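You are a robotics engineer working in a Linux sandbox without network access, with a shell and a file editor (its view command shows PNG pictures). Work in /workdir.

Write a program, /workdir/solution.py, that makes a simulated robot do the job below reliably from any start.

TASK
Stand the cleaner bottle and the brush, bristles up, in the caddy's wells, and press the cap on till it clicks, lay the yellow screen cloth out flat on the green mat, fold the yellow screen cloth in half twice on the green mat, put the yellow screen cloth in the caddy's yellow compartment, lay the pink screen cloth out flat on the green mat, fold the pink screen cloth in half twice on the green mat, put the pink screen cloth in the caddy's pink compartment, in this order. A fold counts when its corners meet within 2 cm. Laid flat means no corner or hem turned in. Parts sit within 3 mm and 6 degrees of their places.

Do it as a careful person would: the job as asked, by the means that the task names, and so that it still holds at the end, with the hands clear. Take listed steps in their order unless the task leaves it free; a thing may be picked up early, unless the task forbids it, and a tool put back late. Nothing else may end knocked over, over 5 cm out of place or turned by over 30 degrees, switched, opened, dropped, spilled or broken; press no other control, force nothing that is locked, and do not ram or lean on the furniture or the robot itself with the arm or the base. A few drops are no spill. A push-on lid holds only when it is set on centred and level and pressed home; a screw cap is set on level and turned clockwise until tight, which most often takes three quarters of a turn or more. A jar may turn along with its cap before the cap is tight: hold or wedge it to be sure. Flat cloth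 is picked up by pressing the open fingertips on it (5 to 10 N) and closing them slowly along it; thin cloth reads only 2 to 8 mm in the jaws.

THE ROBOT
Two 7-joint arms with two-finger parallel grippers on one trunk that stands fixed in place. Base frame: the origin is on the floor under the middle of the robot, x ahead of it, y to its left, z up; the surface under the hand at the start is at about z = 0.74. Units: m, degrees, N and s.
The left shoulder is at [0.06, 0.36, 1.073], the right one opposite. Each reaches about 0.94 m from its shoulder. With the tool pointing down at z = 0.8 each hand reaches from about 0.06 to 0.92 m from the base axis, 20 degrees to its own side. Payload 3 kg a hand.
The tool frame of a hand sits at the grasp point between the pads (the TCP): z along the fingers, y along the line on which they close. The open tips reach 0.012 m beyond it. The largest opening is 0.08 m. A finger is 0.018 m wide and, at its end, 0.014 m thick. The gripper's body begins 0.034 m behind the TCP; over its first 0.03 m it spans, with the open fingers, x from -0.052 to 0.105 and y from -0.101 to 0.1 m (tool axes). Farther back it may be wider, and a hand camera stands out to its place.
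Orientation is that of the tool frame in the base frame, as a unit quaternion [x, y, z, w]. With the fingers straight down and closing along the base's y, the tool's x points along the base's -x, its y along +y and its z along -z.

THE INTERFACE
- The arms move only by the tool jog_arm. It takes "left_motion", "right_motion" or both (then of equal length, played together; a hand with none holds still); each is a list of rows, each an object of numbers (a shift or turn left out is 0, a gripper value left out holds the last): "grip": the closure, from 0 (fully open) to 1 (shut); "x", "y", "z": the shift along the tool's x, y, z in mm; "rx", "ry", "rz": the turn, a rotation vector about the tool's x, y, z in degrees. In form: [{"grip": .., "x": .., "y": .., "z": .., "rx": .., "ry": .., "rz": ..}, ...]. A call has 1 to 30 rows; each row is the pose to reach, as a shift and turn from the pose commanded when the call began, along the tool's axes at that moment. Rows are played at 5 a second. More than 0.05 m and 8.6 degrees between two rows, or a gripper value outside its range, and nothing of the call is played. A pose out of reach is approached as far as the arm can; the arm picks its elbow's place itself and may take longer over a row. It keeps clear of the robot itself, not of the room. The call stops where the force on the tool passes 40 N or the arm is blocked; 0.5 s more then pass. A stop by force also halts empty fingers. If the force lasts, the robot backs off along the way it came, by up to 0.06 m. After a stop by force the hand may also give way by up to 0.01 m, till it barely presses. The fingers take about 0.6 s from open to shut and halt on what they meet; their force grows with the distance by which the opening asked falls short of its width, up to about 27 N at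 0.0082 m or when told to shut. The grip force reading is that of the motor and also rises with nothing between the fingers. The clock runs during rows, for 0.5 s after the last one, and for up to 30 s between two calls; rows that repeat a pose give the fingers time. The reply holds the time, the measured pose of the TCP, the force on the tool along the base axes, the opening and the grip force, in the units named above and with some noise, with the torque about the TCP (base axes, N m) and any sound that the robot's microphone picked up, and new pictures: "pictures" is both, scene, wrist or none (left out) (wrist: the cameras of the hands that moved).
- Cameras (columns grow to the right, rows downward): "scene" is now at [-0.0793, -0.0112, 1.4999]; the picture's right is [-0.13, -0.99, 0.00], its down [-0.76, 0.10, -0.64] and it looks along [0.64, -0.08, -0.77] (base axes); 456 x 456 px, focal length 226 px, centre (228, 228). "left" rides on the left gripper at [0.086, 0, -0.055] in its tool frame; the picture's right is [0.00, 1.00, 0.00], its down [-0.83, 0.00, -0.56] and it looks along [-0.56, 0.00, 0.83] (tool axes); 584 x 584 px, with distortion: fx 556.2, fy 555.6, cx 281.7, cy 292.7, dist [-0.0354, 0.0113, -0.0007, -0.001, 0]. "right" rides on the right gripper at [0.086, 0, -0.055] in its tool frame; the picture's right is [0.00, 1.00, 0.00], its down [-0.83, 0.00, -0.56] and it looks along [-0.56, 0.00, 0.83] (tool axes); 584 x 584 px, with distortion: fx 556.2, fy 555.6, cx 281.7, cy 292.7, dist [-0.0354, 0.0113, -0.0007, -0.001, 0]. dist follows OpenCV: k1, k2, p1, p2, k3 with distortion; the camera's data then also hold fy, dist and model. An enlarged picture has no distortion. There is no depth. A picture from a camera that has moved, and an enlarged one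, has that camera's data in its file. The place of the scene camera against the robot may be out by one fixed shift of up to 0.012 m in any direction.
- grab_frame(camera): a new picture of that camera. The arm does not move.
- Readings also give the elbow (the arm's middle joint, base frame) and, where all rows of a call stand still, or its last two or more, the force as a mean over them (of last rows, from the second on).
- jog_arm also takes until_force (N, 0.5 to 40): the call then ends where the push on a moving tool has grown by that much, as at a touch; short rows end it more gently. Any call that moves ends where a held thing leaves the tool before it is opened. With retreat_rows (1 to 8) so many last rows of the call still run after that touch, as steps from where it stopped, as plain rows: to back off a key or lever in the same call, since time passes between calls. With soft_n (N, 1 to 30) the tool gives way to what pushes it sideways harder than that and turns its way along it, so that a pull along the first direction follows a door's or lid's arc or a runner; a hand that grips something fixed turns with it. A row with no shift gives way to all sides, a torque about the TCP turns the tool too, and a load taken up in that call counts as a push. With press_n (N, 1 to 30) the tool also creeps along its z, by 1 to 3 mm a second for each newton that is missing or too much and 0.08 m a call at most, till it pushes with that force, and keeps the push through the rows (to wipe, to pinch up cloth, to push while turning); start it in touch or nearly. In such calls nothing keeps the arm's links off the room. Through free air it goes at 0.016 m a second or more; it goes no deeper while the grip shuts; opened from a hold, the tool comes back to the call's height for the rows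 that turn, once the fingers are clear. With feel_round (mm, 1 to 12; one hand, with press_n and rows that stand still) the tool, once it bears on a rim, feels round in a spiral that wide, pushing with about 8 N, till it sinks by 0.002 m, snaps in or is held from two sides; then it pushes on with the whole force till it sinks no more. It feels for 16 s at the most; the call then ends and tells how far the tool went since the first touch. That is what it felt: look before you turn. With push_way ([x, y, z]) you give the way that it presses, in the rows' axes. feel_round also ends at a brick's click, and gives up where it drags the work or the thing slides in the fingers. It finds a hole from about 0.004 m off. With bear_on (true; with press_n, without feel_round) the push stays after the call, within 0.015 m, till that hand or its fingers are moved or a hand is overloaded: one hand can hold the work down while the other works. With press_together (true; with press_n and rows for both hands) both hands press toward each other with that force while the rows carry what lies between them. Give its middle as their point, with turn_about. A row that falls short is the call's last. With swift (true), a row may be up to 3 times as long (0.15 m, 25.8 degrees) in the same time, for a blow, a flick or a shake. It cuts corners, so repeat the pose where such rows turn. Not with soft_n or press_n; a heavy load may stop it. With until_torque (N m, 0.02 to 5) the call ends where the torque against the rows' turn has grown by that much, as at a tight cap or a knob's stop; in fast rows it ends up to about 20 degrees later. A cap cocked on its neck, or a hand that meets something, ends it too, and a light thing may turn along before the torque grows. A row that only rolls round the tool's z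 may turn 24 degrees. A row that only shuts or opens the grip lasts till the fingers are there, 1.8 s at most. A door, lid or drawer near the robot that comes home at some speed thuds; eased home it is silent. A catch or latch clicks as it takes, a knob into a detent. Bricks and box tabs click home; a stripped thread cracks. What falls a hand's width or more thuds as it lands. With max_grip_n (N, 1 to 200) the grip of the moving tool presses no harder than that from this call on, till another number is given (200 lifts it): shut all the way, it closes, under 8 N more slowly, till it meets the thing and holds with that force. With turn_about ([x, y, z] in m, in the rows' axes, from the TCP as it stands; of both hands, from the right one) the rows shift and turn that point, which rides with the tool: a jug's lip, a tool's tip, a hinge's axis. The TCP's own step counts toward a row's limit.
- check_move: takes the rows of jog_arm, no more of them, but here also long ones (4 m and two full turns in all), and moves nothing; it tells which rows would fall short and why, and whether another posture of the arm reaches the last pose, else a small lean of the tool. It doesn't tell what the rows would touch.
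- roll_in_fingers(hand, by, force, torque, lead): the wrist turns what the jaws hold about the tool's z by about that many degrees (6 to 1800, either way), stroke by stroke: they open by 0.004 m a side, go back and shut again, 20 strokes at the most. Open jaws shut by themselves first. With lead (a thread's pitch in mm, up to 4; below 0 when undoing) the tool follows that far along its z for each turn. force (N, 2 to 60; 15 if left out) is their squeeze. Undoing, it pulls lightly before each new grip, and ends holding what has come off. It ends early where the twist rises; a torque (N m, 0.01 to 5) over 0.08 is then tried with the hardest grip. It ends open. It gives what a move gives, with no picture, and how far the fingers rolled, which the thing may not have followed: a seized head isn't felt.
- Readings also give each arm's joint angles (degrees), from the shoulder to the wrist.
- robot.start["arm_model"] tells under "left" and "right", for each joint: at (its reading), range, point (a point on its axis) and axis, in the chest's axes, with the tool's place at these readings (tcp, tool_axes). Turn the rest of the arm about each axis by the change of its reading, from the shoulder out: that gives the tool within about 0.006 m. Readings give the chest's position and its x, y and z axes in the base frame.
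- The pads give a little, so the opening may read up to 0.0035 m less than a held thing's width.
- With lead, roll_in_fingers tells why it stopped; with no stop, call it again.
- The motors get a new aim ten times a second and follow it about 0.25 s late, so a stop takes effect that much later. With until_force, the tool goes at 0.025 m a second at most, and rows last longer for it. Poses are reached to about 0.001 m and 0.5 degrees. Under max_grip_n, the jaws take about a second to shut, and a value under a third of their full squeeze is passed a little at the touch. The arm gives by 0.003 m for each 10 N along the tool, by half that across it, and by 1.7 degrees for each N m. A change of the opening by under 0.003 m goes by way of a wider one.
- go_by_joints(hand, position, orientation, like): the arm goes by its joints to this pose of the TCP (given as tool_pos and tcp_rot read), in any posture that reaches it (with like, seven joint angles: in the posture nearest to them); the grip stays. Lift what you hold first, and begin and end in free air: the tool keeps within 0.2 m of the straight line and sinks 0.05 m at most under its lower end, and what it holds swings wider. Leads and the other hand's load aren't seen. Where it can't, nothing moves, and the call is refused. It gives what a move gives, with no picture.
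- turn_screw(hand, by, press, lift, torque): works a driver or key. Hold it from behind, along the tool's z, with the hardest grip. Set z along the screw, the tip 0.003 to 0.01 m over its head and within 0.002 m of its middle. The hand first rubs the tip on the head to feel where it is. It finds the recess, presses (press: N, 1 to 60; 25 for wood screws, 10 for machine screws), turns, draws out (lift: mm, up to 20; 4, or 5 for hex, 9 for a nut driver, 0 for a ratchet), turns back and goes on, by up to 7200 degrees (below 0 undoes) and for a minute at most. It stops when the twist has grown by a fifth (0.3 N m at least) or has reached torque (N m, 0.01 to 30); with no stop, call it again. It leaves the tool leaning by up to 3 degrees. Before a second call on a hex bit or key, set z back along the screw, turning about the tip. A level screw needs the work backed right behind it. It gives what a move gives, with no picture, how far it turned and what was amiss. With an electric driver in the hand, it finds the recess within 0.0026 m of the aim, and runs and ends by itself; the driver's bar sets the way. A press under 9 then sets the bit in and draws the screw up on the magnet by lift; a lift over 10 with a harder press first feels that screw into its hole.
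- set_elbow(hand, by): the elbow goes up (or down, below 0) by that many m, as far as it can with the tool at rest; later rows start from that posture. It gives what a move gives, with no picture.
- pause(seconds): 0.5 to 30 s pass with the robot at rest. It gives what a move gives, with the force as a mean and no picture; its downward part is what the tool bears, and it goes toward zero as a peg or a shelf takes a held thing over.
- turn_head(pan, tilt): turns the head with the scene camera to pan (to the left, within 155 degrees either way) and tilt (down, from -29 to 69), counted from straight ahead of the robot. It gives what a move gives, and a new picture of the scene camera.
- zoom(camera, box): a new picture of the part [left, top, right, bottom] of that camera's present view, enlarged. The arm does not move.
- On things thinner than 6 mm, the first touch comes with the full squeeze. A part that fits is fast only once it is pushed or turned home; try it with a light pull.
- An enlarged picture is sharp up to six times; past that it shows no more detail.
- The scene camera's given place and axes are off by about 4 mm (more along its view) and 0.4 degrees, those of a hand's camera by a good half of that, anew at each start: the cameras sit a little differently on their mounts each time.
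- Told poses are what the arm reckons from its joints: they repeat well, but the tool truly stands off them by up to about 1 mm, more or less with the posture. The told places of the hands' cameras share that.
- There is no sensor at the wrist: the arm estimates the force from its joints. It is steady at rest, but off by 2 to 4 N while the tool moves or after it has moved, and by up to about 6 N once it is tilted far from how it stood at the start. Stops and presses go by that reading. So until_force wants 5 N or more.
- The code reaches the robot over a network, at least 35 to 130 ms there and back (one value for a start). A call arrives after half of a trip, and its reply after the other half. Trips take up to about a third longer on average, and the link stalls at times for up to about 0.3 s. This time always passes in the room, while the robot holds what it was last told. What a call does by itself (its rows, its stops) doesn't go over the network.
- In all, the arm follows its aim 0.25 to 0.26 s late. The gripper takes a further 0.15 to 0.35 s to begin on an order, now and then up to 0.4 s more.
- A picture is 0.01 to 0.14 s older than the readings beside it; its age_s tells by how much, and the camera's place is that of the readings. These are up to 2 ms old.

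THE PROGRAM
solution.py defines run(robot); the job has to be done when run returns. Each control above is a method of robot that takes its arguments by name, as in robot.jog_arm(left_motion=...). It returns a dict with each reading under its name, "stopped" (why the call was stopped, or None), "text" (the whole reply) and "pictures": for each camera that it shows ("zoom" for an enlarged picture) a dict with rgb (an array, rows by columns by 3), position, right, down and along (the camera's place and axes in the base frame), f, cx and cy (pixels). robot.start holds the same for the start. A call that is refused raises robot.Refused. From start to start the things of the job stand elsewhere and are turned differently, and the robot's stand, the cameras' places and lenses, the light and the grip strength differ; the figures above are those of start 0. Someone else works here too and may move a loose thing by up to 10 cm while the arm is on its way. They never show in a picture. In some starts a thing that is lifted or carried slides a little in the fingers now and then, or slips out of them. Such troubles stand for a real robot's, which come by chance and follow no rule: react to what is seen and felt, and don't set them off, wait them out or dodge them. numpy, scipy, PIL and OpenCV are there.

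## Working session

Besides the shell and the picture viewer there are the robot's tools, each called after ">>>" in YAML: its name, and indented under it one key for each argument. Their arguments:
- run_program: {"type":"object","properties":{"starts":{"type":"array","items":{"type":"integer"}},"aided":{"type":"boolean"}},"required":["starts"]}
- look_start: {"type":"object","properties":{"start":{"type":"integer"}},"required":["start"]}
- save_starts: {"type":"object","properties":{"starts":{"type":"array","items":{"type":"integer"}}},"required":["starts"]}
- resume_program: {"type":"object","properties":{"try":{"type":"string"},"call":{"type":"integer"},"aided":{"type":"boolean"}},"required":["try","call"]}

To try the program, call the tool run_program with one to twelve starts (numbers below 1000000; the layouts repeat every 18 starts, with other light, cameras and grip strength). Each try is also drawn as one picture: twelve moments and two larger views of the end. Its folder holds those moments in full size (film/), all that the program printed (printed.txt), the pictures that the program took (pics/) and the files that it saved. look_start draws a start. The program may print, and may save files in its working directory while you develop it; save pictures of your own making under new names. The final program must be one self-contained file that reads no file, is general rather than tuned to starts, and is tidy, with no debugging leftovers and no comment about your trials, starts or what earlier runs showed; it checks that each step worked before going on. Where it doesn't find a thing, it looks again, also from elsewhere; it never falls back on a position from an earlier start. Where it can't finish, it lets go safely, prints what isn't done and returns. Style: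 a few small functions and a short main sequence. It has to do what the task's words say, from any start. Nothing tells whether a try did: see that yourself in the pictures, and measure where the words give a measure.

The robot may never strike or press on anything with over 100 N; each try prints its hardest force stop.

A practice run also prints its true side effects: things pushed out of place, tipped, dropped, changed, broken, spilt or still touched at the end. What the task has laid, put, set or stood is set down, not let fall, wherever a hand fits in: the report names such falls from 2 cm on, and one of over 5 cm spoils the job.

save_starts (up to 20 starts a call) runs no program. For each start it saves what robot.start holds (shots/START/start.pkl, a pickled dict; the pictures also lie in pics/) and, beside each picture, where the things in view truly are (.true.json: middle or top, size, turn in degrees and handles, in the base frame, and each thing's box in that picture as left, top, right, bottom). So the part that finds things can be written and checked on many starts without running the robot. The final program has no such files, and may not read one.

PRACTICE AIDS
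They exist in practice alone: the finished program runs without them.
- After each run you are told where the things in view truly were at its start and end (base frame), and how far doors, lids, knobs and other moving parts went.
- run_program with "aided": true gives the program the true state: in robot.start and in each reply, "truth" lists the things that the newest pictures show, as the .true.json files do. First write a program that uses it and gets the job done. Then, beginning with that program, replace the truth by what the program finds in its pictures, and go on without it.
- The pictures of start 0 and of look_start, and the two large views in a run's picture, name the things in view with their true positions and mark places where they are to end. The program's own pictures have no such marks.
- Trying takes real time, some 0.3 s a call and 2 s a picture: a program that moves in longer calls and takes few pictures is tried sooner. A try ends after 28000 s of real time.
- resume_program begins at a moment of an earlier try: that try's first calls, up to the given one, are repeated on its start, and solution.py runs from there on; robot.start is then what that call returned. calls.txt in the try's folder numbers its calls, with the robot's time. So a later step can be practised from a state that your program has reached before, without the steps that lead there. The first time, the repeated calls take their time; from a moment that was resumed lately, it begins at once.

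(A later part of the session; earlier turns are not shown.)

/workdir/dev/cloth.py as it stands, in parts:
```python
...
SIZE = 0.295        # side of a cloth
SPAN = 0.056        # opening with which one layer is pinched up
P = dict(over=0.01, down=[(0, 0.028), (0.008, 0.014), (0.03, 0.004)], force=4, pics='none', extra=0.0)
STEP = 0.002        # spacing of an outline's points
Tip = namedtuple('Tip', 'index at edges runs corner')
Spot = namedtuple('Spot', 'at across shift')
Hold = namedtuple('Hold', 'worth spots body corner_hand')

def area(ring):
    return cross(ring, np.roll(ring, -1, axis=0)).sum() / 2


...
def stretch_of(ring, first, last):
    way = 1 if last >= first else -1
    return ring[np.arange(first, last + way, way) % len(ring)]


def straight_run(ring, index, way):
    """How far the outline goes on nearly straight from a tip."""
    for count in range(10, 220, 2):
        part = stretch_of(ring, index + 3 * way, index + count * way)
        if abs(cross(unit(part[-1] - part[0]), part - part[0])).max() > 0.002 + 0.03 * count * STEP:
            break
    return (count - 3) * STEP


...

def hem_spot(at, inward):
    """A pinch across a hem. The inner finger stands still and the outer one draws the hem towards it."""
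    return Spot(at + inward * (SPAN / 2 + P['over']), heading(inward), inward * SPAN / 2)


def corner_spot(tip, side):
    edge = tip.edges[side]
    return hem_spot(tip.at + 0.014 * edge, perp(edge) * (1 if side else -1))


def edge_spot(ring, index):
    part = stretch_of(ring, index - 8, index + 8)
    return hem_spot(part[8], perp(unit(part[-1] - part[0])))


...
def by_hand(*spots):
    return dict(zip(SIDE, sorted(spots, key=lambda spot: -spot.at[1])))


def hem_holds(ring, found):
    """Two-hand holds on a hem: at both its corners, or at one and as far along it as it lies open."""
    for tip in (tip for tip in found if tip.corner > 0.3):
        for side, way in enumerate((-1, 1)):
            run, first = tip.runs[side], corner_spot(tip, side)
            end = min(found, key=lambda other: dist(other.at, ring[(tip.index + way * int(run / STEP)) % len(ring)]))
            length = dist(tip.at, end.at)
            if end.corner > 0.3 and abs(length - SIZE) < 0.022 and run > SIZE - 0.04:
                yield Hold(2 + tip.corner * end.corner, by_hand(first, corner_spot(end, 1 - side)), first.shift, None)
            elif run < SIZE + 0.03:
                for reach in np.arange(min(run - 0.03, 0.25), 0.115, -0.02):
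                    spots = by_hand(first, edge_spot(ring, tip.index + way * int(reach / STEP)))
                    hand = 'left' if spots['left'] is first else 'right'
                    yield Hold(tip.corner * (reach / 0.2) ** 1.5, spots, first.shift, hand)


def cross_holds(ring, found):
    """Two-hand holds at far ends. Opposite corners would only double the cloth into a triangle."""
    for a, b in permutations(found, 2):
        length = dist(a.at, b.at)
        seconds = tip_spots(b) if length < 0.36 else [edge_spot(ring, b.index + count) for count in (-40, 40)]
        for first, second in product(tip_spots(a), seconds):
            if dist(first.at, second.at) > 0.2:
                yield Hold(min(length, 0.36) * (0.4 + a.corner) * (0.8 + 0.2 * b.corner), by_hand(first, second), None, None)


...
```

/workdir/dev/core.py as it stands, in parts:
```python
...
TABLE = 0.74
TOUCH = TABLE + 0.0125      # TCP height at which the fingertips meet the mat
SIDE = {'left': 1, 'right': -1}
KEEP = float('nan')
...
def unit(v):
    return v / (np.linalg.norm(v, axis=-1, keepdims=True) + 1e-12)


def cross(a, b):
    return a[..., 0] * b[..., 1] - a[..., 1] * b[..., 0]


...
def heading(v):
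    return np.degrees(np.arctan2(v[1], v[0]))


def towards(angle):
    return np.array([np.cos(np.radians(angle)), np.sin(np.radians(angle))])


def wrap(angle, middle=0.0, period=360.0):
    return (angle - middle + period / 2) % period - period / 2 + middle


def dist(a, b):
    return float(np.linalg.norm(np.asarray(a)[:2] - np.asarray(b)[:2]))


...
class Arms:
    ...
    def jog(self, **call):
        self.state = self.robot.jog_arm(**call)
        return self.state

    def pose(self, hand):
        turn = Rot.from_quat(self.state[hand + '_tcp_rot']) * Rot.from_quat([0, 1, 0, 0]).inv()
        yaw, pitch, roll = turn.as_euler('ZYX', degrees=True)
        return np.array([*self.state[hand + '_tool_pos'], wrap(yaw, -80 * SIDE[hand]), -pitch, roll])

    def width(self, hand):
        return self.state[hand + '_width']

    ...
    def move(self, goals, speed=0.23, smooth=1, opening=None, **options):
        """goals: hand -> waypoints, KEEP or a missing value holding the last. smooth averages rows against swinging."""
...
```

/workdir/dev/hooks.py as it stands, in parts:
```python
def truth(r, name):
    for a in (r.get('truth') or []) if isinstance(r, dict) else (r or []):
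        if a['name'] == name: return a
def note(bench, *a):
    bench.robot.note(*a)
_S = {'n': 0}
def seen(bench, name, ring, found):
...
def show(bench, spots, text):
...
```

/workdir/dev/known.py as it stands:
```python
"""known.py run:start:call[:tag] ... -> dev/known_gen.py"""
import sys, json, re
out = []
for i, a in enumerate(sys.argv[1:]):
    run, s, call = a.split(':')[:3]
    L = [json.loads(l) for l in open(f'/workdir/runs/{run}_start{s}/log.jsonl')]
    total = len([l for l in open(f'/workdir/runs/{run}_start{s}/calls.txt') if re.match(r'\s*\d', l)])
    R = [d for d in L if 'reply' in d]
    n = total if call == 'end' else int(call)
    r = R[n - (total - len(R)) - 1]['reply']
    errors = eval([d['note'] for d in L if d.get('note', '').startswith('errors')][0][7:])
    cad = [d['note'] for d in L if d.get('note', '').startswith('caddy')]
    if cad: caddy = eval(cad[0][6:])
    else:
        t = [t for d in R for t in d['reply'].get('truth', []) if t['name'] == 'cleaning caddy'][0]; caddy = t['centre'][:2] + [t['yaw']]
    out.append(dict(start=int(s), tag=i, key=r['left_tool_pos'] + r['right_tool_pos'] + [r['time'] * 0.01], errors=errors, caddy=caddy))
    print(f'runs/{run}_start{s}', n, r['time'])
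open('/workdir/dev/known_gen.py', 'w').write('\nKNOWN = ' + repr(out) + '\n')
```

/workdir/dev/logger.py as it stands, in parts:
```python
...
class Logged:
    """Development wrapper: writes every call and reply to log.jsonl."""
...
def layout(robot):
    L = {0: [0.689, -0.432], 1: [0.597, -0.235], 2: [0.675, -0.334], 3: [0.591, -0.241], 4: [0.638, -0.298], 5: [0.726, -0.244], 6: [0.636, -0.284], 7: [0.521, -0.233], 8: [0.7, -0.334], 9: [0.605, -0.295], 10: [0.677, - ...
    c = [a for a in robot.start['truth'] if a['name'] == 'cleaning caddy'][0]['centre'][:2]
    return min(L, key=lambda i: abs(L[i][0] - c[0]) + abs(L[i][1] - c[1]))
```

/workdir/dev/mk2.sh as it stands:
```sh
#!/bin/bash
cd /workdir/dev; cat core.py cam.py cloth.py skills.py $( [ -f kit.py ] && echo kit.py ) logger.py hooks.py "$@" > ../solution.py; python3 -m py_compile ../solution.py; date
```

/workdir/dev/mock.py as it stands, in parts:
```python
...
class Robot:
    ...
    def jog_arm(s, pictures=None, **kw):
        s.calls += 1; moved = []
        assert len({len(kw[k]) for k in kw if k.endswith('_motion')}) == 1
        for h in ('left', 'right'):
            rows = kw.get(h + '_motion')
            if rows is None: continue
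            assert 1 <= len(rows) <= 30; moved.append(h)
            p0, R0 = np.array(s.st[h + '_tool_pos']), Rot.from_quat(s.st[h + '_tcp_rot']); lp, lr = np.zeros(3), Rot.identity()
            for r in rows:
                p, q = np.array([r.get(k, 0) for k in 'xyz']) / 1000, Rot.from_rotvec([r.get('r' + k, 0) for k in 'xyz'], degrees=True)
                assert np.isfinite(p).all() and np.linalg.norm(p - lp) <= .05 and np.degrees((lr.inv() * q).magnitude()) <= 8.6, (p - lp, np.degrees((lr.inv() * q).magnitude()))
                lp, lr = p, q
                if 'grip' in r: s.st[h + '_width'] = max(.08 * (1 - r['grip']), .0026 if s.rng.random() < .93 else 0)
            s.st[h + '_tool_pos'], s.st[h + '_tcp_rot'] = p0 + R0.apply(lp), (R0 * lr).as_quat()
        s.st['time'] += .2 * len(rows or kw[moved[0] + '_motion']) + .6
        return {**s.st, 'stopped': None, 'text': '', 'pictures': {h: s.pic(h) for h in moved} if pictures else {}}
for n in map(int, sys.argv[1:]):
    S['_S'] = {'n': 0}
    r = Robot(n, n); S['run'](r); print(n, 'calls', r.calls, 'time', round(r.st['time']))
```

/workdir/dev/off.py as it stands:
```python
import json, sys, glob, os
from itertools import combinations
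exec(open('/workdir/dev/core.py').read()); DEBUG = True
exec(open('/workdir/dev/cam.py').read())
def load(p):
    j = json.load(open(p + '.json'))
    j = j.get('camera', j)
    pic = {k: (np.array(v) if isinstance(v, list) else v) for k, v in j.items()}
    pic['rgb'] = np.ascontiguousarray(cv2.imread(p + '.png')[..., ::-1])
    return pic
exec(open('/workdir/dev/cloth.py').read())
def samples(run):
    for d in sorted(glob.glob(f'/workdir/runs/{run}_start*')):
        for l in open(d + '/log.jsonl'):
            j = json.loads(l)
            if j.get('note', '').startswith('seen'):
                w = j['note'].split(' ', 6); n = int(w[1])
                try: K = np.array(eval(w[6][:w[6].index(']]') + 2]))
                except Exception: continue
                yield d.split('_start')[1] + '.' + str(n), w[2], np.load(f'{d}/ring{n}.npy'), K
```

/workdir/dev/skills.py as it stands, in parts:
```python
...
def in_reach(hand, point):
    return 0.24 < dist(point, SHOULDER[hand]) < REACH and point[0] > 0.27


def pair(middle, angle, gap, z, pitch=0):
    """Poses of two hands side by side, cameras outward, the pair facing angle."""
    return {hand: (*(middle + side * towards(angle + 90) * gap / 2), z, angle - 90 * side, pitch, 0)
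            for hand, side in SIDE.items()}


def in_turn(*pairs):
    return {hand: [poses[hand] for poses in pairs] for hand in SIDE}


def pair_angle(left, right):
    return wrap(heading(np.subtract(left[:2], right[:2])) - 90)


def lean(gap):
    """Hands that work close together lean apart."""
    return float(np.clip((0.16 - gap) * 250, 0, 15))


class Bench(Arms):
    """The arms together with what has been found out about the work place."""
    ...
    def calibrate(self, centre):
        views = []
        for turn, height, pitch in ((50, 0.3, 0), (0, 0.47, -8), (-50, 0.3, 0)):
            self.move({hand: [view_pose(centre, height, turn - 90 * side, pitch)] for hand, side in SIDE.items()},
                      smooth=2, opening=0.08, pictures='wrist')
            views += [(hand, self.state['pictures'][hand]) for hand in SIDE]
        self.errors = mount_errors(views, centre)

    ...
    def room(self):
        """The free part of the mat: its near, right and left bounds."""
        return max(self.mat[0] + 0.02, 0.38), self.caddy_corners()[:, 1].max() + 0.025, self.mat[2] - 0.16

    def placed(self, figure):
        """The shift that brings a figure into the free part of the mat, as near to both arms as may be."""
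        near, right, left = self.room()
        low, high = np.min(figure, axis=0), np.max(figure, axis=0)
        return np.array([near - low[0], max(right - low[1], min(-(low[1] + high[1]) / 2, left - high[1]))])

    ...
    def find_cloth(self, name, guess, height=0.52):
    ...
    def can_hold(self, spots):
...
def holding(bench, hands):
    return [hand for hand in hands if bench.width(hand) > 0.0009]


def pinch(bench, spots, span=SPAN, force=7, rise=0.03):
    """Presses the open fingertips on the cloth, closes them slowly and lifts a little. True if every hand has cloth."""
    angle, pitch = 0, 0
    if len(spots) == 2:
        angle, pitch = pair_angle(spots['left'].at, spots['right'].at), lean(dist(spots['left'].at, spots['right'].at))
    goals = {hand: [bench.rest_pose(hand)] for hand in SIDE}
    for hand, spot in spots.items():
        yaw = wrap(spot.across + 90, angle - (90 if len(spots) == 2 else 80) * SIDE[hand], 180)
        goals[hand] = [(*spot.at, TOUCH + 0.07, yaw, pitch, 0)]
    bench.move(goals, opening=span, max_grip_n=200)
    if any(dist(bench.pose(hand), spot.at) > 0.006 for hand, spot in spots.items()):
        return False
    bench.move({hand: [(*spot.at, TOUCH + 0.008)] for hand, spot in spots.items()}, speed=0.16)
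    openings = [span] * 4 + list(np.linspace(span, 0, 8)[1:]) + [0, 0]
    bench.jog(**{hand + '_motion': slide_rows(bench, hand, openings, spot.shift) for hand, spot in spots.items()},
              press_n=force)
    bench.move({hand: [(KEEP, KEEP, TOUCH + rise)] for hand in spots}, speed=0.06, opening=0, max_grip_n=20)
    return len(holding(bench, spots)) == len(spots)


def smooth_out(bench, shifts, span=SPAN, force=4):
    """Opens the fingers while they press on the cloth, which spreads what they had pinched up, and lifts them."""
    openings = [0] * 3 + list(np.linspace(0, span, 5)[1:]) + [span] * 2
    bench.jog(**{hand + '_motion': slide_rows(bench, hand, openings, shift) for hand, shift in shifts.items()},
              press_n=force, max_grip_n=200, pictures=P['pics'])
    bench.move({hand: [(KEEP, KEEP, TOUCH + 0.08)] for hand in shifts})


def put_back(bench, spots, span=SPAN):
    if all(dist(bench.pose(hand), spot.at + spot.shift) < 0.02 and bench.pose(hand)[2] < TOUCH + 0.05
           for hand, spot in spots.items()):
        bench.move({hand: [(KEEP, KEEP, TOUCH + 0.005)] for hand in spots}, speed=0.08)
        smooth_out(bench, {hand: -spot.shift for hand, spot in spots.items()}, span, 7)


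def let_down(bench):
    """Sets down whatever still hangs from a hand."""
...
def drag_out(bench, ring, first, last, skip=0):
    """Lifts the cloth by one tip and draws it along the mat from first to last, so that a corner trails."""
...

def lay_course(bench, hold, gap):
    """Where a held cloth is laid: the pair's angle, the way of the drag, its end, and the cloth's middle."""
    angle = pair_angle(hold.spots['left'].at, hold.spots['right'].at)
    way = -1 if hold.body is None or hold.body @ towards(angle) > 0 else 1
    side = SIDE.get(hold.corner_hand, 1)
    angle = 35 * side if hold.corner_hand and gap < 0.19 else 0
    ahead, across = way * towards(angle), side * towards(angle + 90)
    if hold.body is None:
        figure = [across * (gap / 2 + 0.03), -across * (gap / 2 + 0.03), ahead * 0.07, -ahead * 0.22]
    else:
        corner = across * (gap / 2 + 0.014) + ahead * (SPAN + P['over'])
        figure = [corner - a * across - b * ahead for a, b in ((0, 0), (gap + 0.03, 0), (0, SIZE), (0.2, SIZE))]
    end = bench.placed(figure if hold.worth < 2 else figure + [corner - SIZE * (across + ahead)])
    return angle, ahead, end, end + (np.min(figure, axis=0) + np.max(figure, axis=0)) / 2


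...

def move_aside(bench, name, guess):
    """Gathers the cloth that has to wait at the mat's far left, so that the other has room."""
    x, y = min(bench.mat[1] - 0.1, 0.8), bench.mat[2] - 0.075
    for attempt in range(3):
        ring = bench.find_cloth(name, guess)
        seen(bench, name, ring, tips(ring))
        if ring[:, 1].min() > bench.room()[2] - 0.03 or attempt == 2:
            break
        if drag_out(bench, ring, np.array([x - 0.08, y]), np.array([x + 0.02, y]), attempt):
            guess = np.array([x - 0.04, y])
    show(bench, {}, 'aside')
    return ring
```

View /workdir/view/a.png

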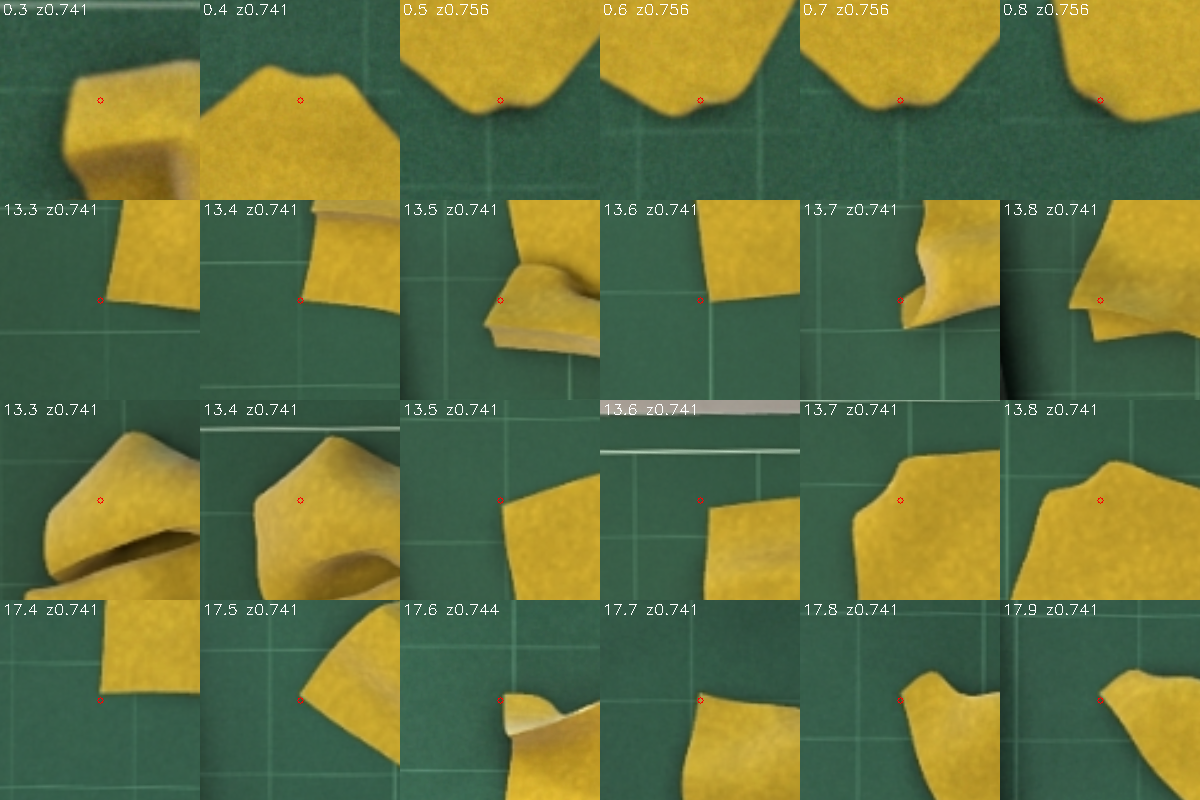

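```bash
cd /workdir; for r in 009 010 011 013 014 015 018; do echo "== $r"; cat runs/${r}_start6/printed.txt | cut -c1-220 | head -6; done; grep -l -i wipe runs/0*/solution.py | head; sed -n '/^def run/,$p' runs/010_start6/solution.py | head -40
```

```text
== 009
v 0.032 0.022 0.014 7 4 0.0024 0.002
{'left': array([0.488, 0.11 ]), 'right': array([ 0.618, -0.123])}
v 0.044 0.03 0.014 7 4 0.0026 0.003
{'left': array([0.476, 0.112]), 'right': array([ 0.617, -0.127])}
u 0.032 0.022 0.014 7 4 0.0 0.002
{'left': array([0.471, 0.099]), 'right': array([ 0.609, -0.132])}
== 010
sep 0.32 0.0025 0.0
(array([[0.485, 0.187, 0.742],
       [0.7  , 0.229, 0.744],
       [0.59 , 0.306, 0.741],
       [0.385, 0.185, 0.72 ]]), 0.64)
== 011
0.0028 0.0028
sep 0.277 0.0028 0.0026
[[0.505, -0.079, 0.741], [0.505, 0.208, 0.741], [0.725, 0.22, 0.748], [0.716, -0.056, 0.754]] 0.88
== 013
[[0.42, -0.079, 0.741], [0.425, 0.213, 0.741], [0.716, 0.213, 0.745], [0.706, -0.068, 0.752]] 0.99
0.0034 0.0031
[[0.633, -0.083, 0.741], [0.634, 0.213, 0.741], [0.635, 0.216, 0.747], [0.632, -0.068, 0.753]] 0.51
0.0038
[[0.596, 0.042, 0.741], [0.627, 0.089, 0.741], [0.658, 0.137, 0.741], [0.593, 0.049, 0.754]] 0.3
== 014
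0.0 0.0
[[0.633, -0.083, 0.741], [0.634, 0.213, 0.741], [0.635, 0.216, 0.747], [0.632, -0.068, 0.753]] 0.51
== 015
0.0107 0.005 18.8
0.0077 0.0053 20.7
0.0049 0.0041 24.9
== 018
0.085 0.06 12 8 10 0.014 -> 0.005 4.1 0.7559 11.8 112.7
-0.085 0.06 8 20 10 0.014 -> 0.0034 3.2 0.7563 7.1 123.7
0 0.08 8 10 10 0.014 -> 0.0044 18.1 0.7561 9.0 132.7
0.085 0.06 8 8 0 0.016 -> 0.0025 25.2 0.7547 7.4 141.3
-0.085 0.06 5 8 10 0.014 -> 0.014 24.4 0.7563 4.8 149.9
0 0.06 12 8 0 0.03 -> 0.0142 24.1 0.7544 12.2 158.2
def run(robot):
    robot = Logged(robot)
    arms = Arms(robot)
    mx, my = 0.657, -0.125
    K0 = {'left': np.array([0.47, 0.117]), 'right': np.array([0.622, -0.124])}
    u = unit(K0['right'] - K0['left']); v = perp(u)
    spots = {h: [*(K0[h] + 0.028 * v + 0.013 * u * SIDE[h]), wrap(heading(u * SIDE[h]), -80 * SIDE[h]), 0] for h in SIDE}
    r = dev_pinch(arms, spots, opening=0.042, pictures='wrist')
    x0 = max(0.33, mx - 0.33); Y = my + 0.19; x1 = mx + 0.06
    mid = (K0['left'] + K0['right']) / 2
    half = 0.115
    arms.move({h: [(KEEP, KEEP, 0.80), (mid[0], mid[1] + SIDE[h] * half, 1.05, -90 * SIDE[h]), (x0, Y + SIDE[h] * half, 1.08)] for h in SIDE}, speed=0.2, smooth=5, opening=0)
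    r = arms.move({h: [(x0, Y + SIDE[h] * 0.16, 1.08)] for h in SIDE}, speed=0.025, until_force=5, pictures='both')
    half = (arms.pose('left') - arms.pose('right'))[1] / 2
    print('sep', round(2 * half, 3), r['left_width'], r['right_width'])
    half -= 0.009
    arms.move({h: [(x0 + 0.01, Y + SIDE[h] * half, 1.06), (x0 + 0.16, KEEP, 0.95), (x1 - 0.05, KEEP, 0.79), (x1, KEEP, 0.759)] for h in SIDE}, speed=0.16, smooth=5, pictures='wrist')
    arms.move({h: [arms.pose(h)] for h in SIDE}, opening=0.05, pictures='wrist')
    arms.move({h: [(KEEP, KEEP, 0.82)] for h in SIDE}, pictures='wrist')
    print(dev_look(arms, (x1 - 0.11, Y), 'yellow', 'o0'))
    for i in range(6): robot.pause(seconds=0.5)
```

```bash
cd /workdir
python3 - <<'EOF'
p='/workdir/dev/cloth.py'; s=open(p).read()
a=s.index("def straight_run"); b=s.index("def hem_spot")
s=s[:a]+'''def bow(part):
    """How far the points of a piece of outline lie to the left of its chord."""
    return cross(unit(part[-1] - part[0]), part - part[0])


def straight_run(ring, index, way):
    """How far the outline goes on from a tip without a marked bend."""
    for count in range(16, 220, 2):
        part = stretch_of(ring, index + 8 * way, index + count * way)
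        turn = unit(part[-1] - part[-7]) @ unit(part[-1] - part[0])
        if abs(bow(part)).max() > 0.003 + 0.05 * count * STEP or (turn < 0.7 and abs(bow(part)).max() > 0.007):
            break
    return (count - 6) * STEP


def tips(ring):
    """The outline's convex points; corner tells from 0 to 1 how much one looks like a corner of the cloth."""
    def bend(count):
        before, after = ring - np.roll(ring, count, axis=0), np.roll(ring, -count, axis=0) - ring
        return np.degrees(np.arctan2(cross(before, after), (before * after).sum(axis=1)))
    turn = (bend(6) + bend(11) + bend(16)) / 3
    found = []
    for i in np.flatnonzero((turn > 28) & (turn == maximum_filter1d(turn, 25, mode='wrap'))):
        sides = [stretch_of(ring, i + 9 * way, i + 30 * way) for way in (-1, 1)]
        edges = [unit(side[-1] - side[0]) for side in sides]
        angle = np.degrees(np.arccos(np.clip(edges[0] @ edges[1], -1, 1)))
        meet = sides[0][0] + edges[0] * cross(sides[1][0] - sides[0][0], edges[1]) / (cross(*edges) + 1e-9)
        crooked = sum(abs(bow(side)).max() for side in sides)
        corner = np.exp(-((angle - 90) / 24) ** 2 - (dist(meet, ring[i]) / 0.028) ** 2) / (1 + (crooked / 0.005) ** 2)
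        found.append(Tip(i, meet if corner > 0.3 else ring[i], edges, [straight_run(ring, i, way) for way in (-1, 1)], corner))
    return found


'''+s[b:]
a=s.index("def hem_holds"); b=s.index("def cross_holds")
s=s[:a]+'''def on_cloth(ring, spot):
    inner = spot.at + spot.shift * 1.2
    return cv2.pointPolygonTest(ring.astype(np.float32), tuple(map(float, inner)), False) > 0


def corner_holds(ring, found):
    """Two-hand holds at both corners of a hem."""
    for a, b in permutations([tip for tip in found if tip.corner > 0.2], 2):
        hem = stretch_of(ring, a.index, a.index + (b.index - a.index) % len(ring))
        length, waves = len(hem) * STEP, bow(hem)
        if 0.24 < length < SIZE + 0.035 and dist(a.at, b.at) > 0.2 and -0.022 < waves.min() and waves.max() < 0.045:
            first, second = corner_spot(a, 1), corner_spot(b, 0)
            worth = 2.5 * np.sqrt(a.corner * b.corner) * np.exp(-((length - SIZE) / 0.05) ** 2) / (1 + np.ptp(waves) / 0.04)
            yield Hold(worth, by_hand(first, second), unit(first.shift + second.shift), None, SIZE - 0.028)


def hem_holds(ring, found):
    """Two-hand holds on a hem: at one of its corners, and as far along it as it lies open."""
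    for tip, side in product(found, (0, 1)):
        first, way = corner_spot(tip, side), 2 * side - 1
        if tip.runs[side] < SIZE + 0.02 and on_cloth(ring, first):
            for reach in np.arange(min(tip.runs[side] - 0.025, 0.25), 0.115, -0.02):
                second = edge_spot(ring, tip.index + way * int(reach / STEP))
                spots = by_hand(first, second)
                hand = 'left' if spots['left'] is first else 'right'
                if on_cloth(ring, second):
                    yield Hold((0.1 + 0.9 * tip.corner) * (reach / 0.24) ** 1.5, spots, unit(first.shift), hand, reach)


'''+s[b:]
s=s.replace("'worth spots body corner_hand'","'worth spots body corner_hand length'")
s=s.replace("by_hand(first, second), None, None)","by_hand(first, second), None, None, 0.34)")
s=s.replace("min(length, 0.36) * (0.4 + a.corner) * (0.8 + 0.2 * b.corner)","min(length, 0.36) * (0.3 + 0.5 * a.corner) * (0.8 + 0.2 * b.corner)")
open(p,'w').write(s)
EOF
cat > /tmp/t2.py <<'EOF'
exec(open('/workdir/dev/off.py').read())
rows=[]; ims=[]
want='0.3 0.4 0.6 0.8 3.3 3.4 4.3 4.4 4.7 5.4 5.5 5.8 7.3 7.5 7.6 7.8 12.4 12.5 12.6 12.8 13.6 13.7 17.4 17.5 17.6 17.7 17.9 2.4 2.6 10.3 1.4 6.4'.split()
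for tag,name,ring,K in samples('021'):
    if int(tag.split('.')[1])<3: continue
    F=tips(ring)
    for t in F: rows.append((np.linalg.norm(K[:,:2]-t.at,axis=1).min()*1000,t.corner))
    if tag in want:
        im=np.zeros((220,220,3),np.uint8); c=(ring.min(0)+ring.max(0))/2; px=lambda p:tuple(int(v) for v in ((p[:2]-c)*480+110)[::-1])
        cv2.fillPoly(im,[np.array([px(p) for p in ring])],(40,110,130))
        for k in K: cv2.circle(im,px(k),3,(0,0,255),1)
        for t in F:
            if t.corner>.1: cv2.putText(im,f'{t.corner:.1f}',px(t.at),0,.4,(255,255,255))
        H=sorted([*corner_holds(ring,F),*hem_holds(ring,F),*cross_holds(ring,F)],key=lambda h:-h.worth)
        H=[h for h in H if abs(wrap(heading(h.spots['left'].at-h.spots['right'].at)-90))<60][:1]
        for h in H:
            for s in h.spots.values(): d=towards(s.across)*.028; cv2.line(im,px(s.at-d),px(s.at+d),(255,255,0),2)
        cv2.putText(im,tag+(f' {H[0].worth:.2f} {"x" if H[0].body is None else "h" if H[0].corner_hand else "c"}' if H else ''),(2,12),0,.45,(0,255,0)); ims.append(im)
T=np.array(rows)
for lo,hi in ((0,.1),(.1,.3),(.3,.5),(.5,.7),(.7,.9),(.9,1.1)):
    m=(T[:,1]>=lo)&(T[:,1]<hi); print(lo,hi,m.sum(),(T[m,0]<22).sum())
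cv2.imwrite('view/a.png',np.vstack([np.hstack(ims[i:i+8]) for i in range(0,32,8)]))
EOF
python3 /tmp/t2.py
```

```text
0 0.1 172 49
0.1 0.3 78 50
0.3 0.5 40 34
0.5 0.7 27 22
0.7 0.9 50 45
0.9 1.1 32 31
```

View /workdir/view/a.png

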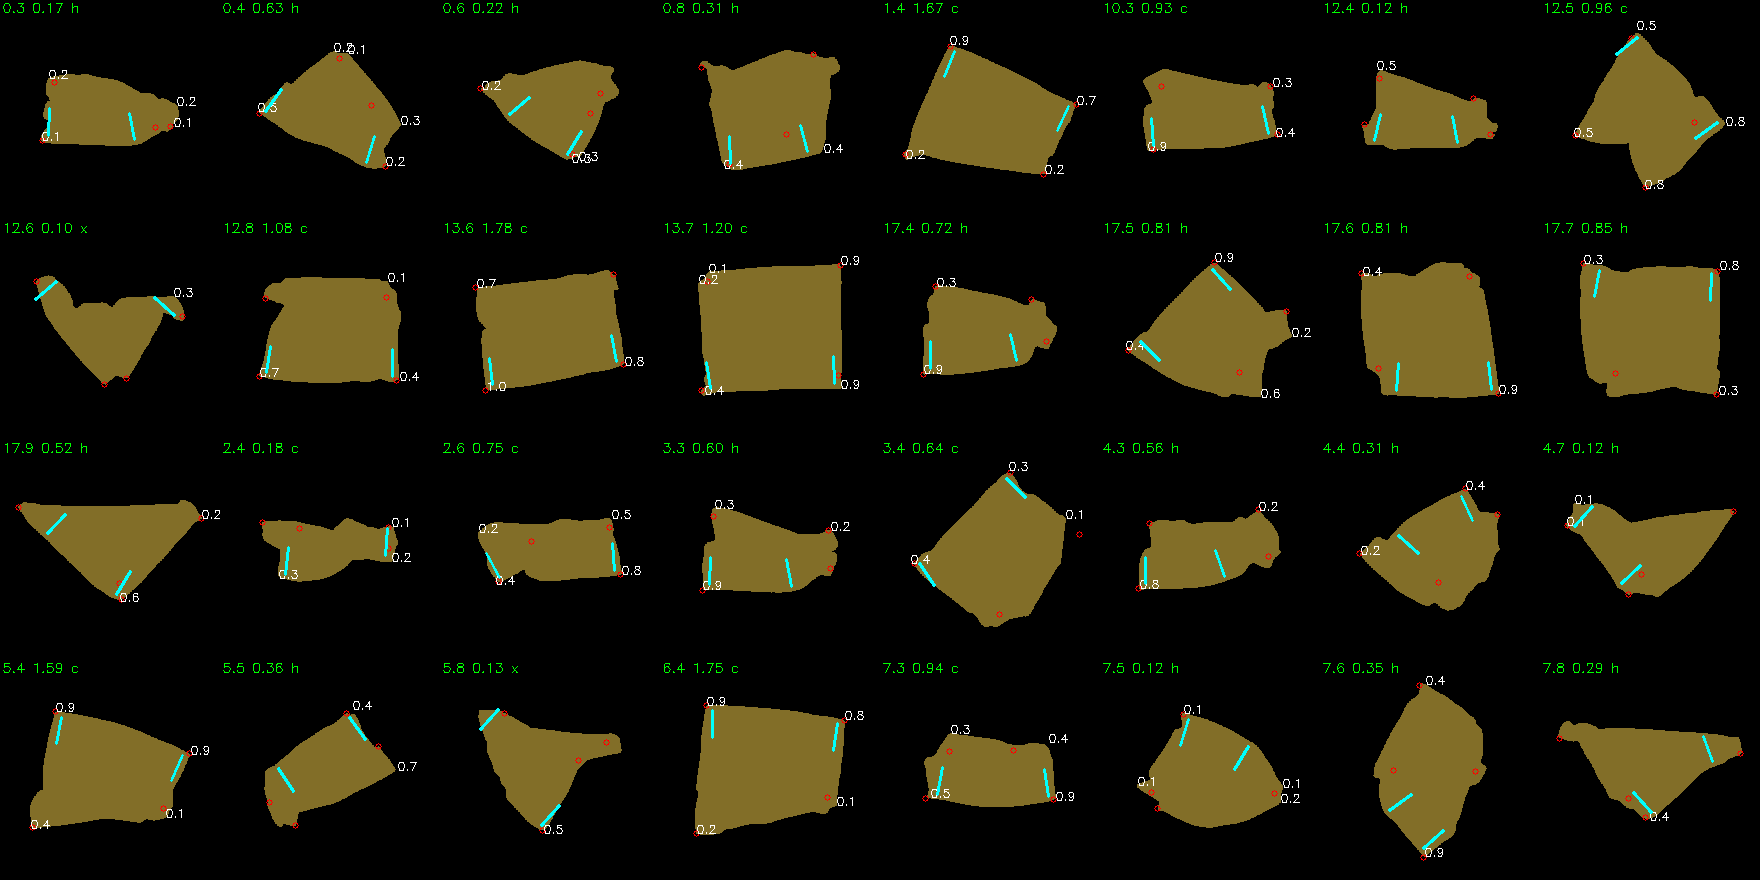

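```bash
cd /workdir; python3 - <<'EOF'
p='/workdir/dev/cloth.py'; s=open(p).read()
s=s.replace("if tip.corner > 0.2], 2)","if tip.corner > 0.12], 2)").replace("worth = 2.5 *","worth = 3 *")
s=s.replace("P = dict(over=0.01, down=[(0, 0.028), (0.008, 0.014), (0.03, 0.004)], force=4, pics='none', extra=0.0)","P = dict(over=0.01, h=0.018, back=0.008, tilt=0, grip=20, loosen=0, pics='none')")
open(p,'w').write(s)
p='/workdir/dev/skills.py'; s=open(p).read()
a=s.index("def lay_course"); b=s.index("def move_aside")
s=s[:a]+'''def lay_course(bench, hold, gap, top):
    """Where a held cloth is laid: the pair's angle, the way of the drag, its length and end, and the cloth's middle."""
    held = pair_angle(hold.spots['left'].at, hold.spots['right'].at)
    way = -1 if hold.body is None or hold.body @ towards(held) > 0 else 1
    side = SIDE.get(hold.corner_hand, 1)
    courses = []
    for angle in (35 * side, 0) if hold.corner_hand and hold.length < 0.17 else (0,):
        ahead, across = way * towards(angle), side * towards(angle + 90)
        if hold.body is None:
            figure = [across * (gap / 2 + 0.03), -across * (gap / 2 + 0.03), ahead * 0.07, -ahead * 0.22]
        else:
            corner = across * (gap / 2 + 0.014) + ahead * 0.07
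            figure = [corner - a * across - b * ahead for a in (0, min(gap + 0.07, SIZE)) for b in (0, SIZE)]
        end = bench.placed(figure)
        runs = [run for run in np.arange(0.1, top - TABLE, 0.01)
                if all(in_reach(hand, pose) for back in (0, run) for hand, pose in pair(end - ahead * back, angle, gap, 0).items())]
        courses.append((angle, ahead, max(runs, default=0.1), end, end + (np.min(figure, axis=0) + np.max(figure, axis=0)) / 2))
    return max(courses, key=lambda course: min(course[2], 0.27))


def spread(bench, hold):
    """Lifts the cloth in two hands, pulls it taut and lays it down with its body trailing. Gives its new middle."""
    if not pinch(bench, hold.spots):
        note(bench, 'MISS', bench.width('left'), bench.width('right'))
        put_back(bench, hold.spots)
        return None
    left, right = bench.pose('left')[:2], bench.pose('right')[:2]
    gap = dist(left, right)
    pitch, top = lean(gap), 1.04 if hold.length > 0.22 and hold.body is not None else 1.1
    angle, ahead, run, end, middle = lay_course(bench, hold, max(gap, hold.length), top)
    start, over = end - ahead * run, (left + right) / 2 + (0 if hold.body is None else 0.08 * hold.body)
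    bench.move(in_turn(pair(over, pair_angle(left, right), gap, 0.97, pitch), pair(start, angle, gap, top, pitch)), smooth=4)
    if len(holding(bench, SIDE)) == 2:
        bench.move(in_turn(pair(start, angle, max(gap, hold.length) + 0.05, top, pitch)), speed=0.025, until_force=5)
    note(bench, 'gap', round(gap, 3), round(dist(bench.pose('left'), bench.pose('right')), 3), 'run', round(run, 2), bench.width('left'), bench.width('right'))
    gap = dist(bench.pose('left'), bench.pose('right')) - 0.006
    low = TOUCH + P['h']
    course = [(run, top), (0.66 * run, TABLE + 0.72 * (top - TABLE)), (0.08, 0.81), (0.03, low), (0, low)]
    def tilted(poses, t): return {hand: (*pose[:5], t * SIDE[hand] * np.sign(ahead @ towards(angle))) for hand, pose in poses.items()}
    if len(holding(bench, SIDE)) == 2:
        bench.move(in_turn(*[tilted(pair(end - ahead * back, angle, gap, z, pitch), P['tilt'] * (z < 0.85)) for back, z in course]), speed=0.16, smooth=4, pictures=P['pics'])
    if len(holding(bench, SIDE)) < 2:
        note(bench, 'LOST', bench.width('left'), bench.width('right'))
        let_down(bench)
        return middle
    if P['loosen']:
        bench.move({hand: [()] for hand in SIDE}, opening=P['loosen'])
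    steps = [tilted(pair(end - ahead * P['back'], angle, gap, TOUCH + 0.003 + P['tilt'] * 0.00015, pitch), P['tilt'])]
    if P['tilt']: steps.append(pair(end - ahead * (P['back'] - 0.003), angle, gap, TOUCH + 0.002, pitch))
    bench.move(in_turn(*steps), speed=0.04, pictures=P['pics'])
    note(bench, 'down', bench.pose('left')[:2].round(3).tolist(), bench.pose('right')[:2].round(3).tolist(), ahead.round(2).tolist())
    smooth_out(bench, {hand: ahead * 0.05 for hand in SIDE}, 0.08, 5, P['loosen'])
    return middle


def lay_flat(bench, name, guess, rounds=8):
    """Opens the cloth out step by step. Gives its outline once it lies flat."""
    near, right, left = bench.room()
    misses, crossed = 0, False
    for step in range(rounds + 1):
        ring = bench.find_cloth(name, guess)
        found, guess = tips(ring), ring.mean(axis=0)
        seen(bench, name, ring, found)
        if before_step(bench, name, ring, step == rounds):
            return ring
        holds = [*corner_holds(ring, found), *hem_holds(ring, found), *([] if crossed else cross_holds(ring, found))]
        holds = sorted((hold for hold in holds if hold.worth > 0.11), key=lambda hold: -hold.worth)
        hold = next((hold for hold in holds if bench.can_hold(hold.spots)), None)
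        if hold and misses < 2:
            show(bench, hold.spots, f'{"x" if hold.body is None else "h" if hold.corner_hand else "c"}{hold.worth:.1f} {P.get("v", "")}')
            middle = spread(bench, hold)
            misses, guess, crossed = (misses + 1, guess, crossed) if middle is None else (0, middle, hold.body is None)
        elif drag_out(bench, ring, np.array([near + 0.1, right + 0.02]), np.array([near + 0.1, right + 0.44]), misses):
            misses, guess, crossed = 0, np.array([near + 0.1, right + 0.24]), False
        else:
            misses += 1
    return None


def move_aside(bench, name, guess, x=None):
    """Gathers the cloth that has to wait at the mat's far left if it is in the other's way."""
    near, right, left = bench.room()
    x, y = x or min(bench.mat[1] - 0.1, 0.8), bench.mat[2] - 0.085
    for attempt in range(3):
        ring = bench.find_cloth(name, guess)
        seen(bench, name, ring, tips(ring))
        if attempt == 2 or not np.any((ring[:, 0] < near + 0.33) & (ring[:, 1] < min(right + 0.38, left - 0.04))):
            break
        if drag_out(bench, ring, np.array([x - 0.08, y]), np.array([x + 0.02, y]), attempt):
            guess = np.array([x - 0.04, y])
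    show(bench, {}, 'aside')
    return ring
'''
s=s.replace("def smooth_out(bench, shifts, span=SPAN, force=4):","def smooth_out(bench, shifts, span=SPAN, force=4, first=0):")
s=s.replace("openings = [0] * 3 + list(np.linspace(0, span, 5)[1:]) + [span] * 2","openings = [first] * 3 + list(np.linspace(first, span, 6)[1:]) + [span] * 2")
s=s.replace("press_n=force, max_grip_n=200, pictures=P['pics'])","press_n=force, max_grip_n=200)")
s=s.replace("opening=0, max_grip_n=20)","opening=0, max_grip_n=P['grip'])")
s=s.replace("[:, 1].max() + 0.025, self.mat[2]","[:, 1].max() + 0.04, self.mat[2]")
open(p,'w').write(s)
EOF
cat > dev/f3.py <<'EOF'

BASE = dict(over=0.01, h=0.018, back=0.008, tilt=0, grip=20, loosen=0, pics='none')
V = [{}, dict(back=0), dict(back=0.016), dict(tilt=15, back=0.005), dict(tilt=15, back=0), dict(over=0.004, h=0.014), dict(grip=8), dict(loosen=0.008, back=0.006)]
def before_step(bench, name, ring, last):
    if last or bench.state['time'] > 320:
        show(bench, {}, 'end'); return True
    t = truth(bench.robot.last_truth, name + ' screen cloth')
    _S['k'] = (_S['k'] + 1) % len(V)
    P.update(BASE); P.update(V[_S['k']]); P['v'] = f"V{_S['k']}"
    P['pics'] = 'wrist' if area(ring) > 0.6 * SIZE ** 2 else 'none'
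    note(bench, 'variant', _S['k'])
    if t and area(ring) > 0.7 * SIZE ** 2 and _S.get('fixes', 0) < 2:
        K = np.array(t['own_corners']); c = K[:, :2].mean(0)
        for i, k in enumerate(K):
            if k[2] >= 0.749 and dist(k, bench.pose('left')) >= 0 and np.linalg.norm(ring - k[:2], axis=1).min() < 0.012 and dist(k, _S.get('held', (9, 9))) > 0.22 and in_reach('left', k):
                out = unit(k[:2] - c); yaw = wrap(heading(out), -80, 180)
                _S['fixes'] = _S.get('fixes', 0) + 1; hold = 1 + 4 * (_S['k'] % 2)
                bench.move({'left': [(*(k[:2] - out * 0.04), TOUCH + 0.05, yaw, 0, 0), (KEEP, KEEP, TOUCH + 0.004)]}, opening=0)
                bench.move({'left': [(*(k[:2] + out * 0.004), TOUCH + 0.003)]}, speed=0.04)
                bench.jog(left_motion=[{'rz': 0.6 * (j % 2)} for j in range(5 * hold)], press_n=10)
                bench.move({'left': [(KEEP, KEEP, TOUCH + 0.06)]})
                bench.find_cloth(name, c)
                note(bench, 'FIX', hold, k.tolist(), truth(bench.robot.last_truth, name + ' screen cloth')['own_corners'][i])
                break
    return False
_spread = spread
def spread(bench, hold):
    r = _spread(bench, hold)
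    _S['held'] = (bench.pose('left')[:2] + bench.pose('right')[:2]) / 2
    return r
def run(robot):
    robot = Logged(robot)
    bench = Bench(robot)
    mx, my = truth(robot.start, 'green mat')['top'][:2]
    bench.mat = (mx - 0.25, mx + 0.25, my + 0.585)
    c = truth(robot.start, 'cleaning caddy')
    bench.caddy = (np.array(c['centre'][:2]), towards(c['yaw'] + 90))
    near, right, left = bench.room()
    bench.calibrate(np.array([near + 0.15, right + 0.14]))
    note(bench, 'errors', {h: e.round(5).tolist() for h, e in bench.errors.items()})
    heap = lambda n: np.array(truth(robot.start, n + ' screen cloth')['centre'][:2])
    _S['k'] = layout(robot) * 3
    if layout(robot) % 2:
        bench.other = move_aside(bench, 'pink', heap('pink'))
        lay_flat(bench, 'yellow', heap('yellow'), 14)
    else:
        bench.other = move_aside(bench, 'yellow', heap('yellow'), mx - 0.13)
        lay_flat(bench, 'pink', heap('pink'), 14)
EOF
dev/mk2.sh f3.py; sed -i "s/S\['_S'\] = {'n': 0}/S['_S'].clear(); S['_S']['n'] = 0/" dev/mock.py; sed -i "s/return {\*\*s.st, 'stopped'/return {**s.st, 'truth': s.start['truth'], 'stopped'/" dev/mock.py; python3 dev/mock.py 0 5 7 10 2>&1 | tail
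```

```text
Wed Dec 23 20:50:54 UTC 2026
0 calls 142 time 324
5 calls 149 time 325
7 calls 157 time 336
10 calls 144 time 334
```

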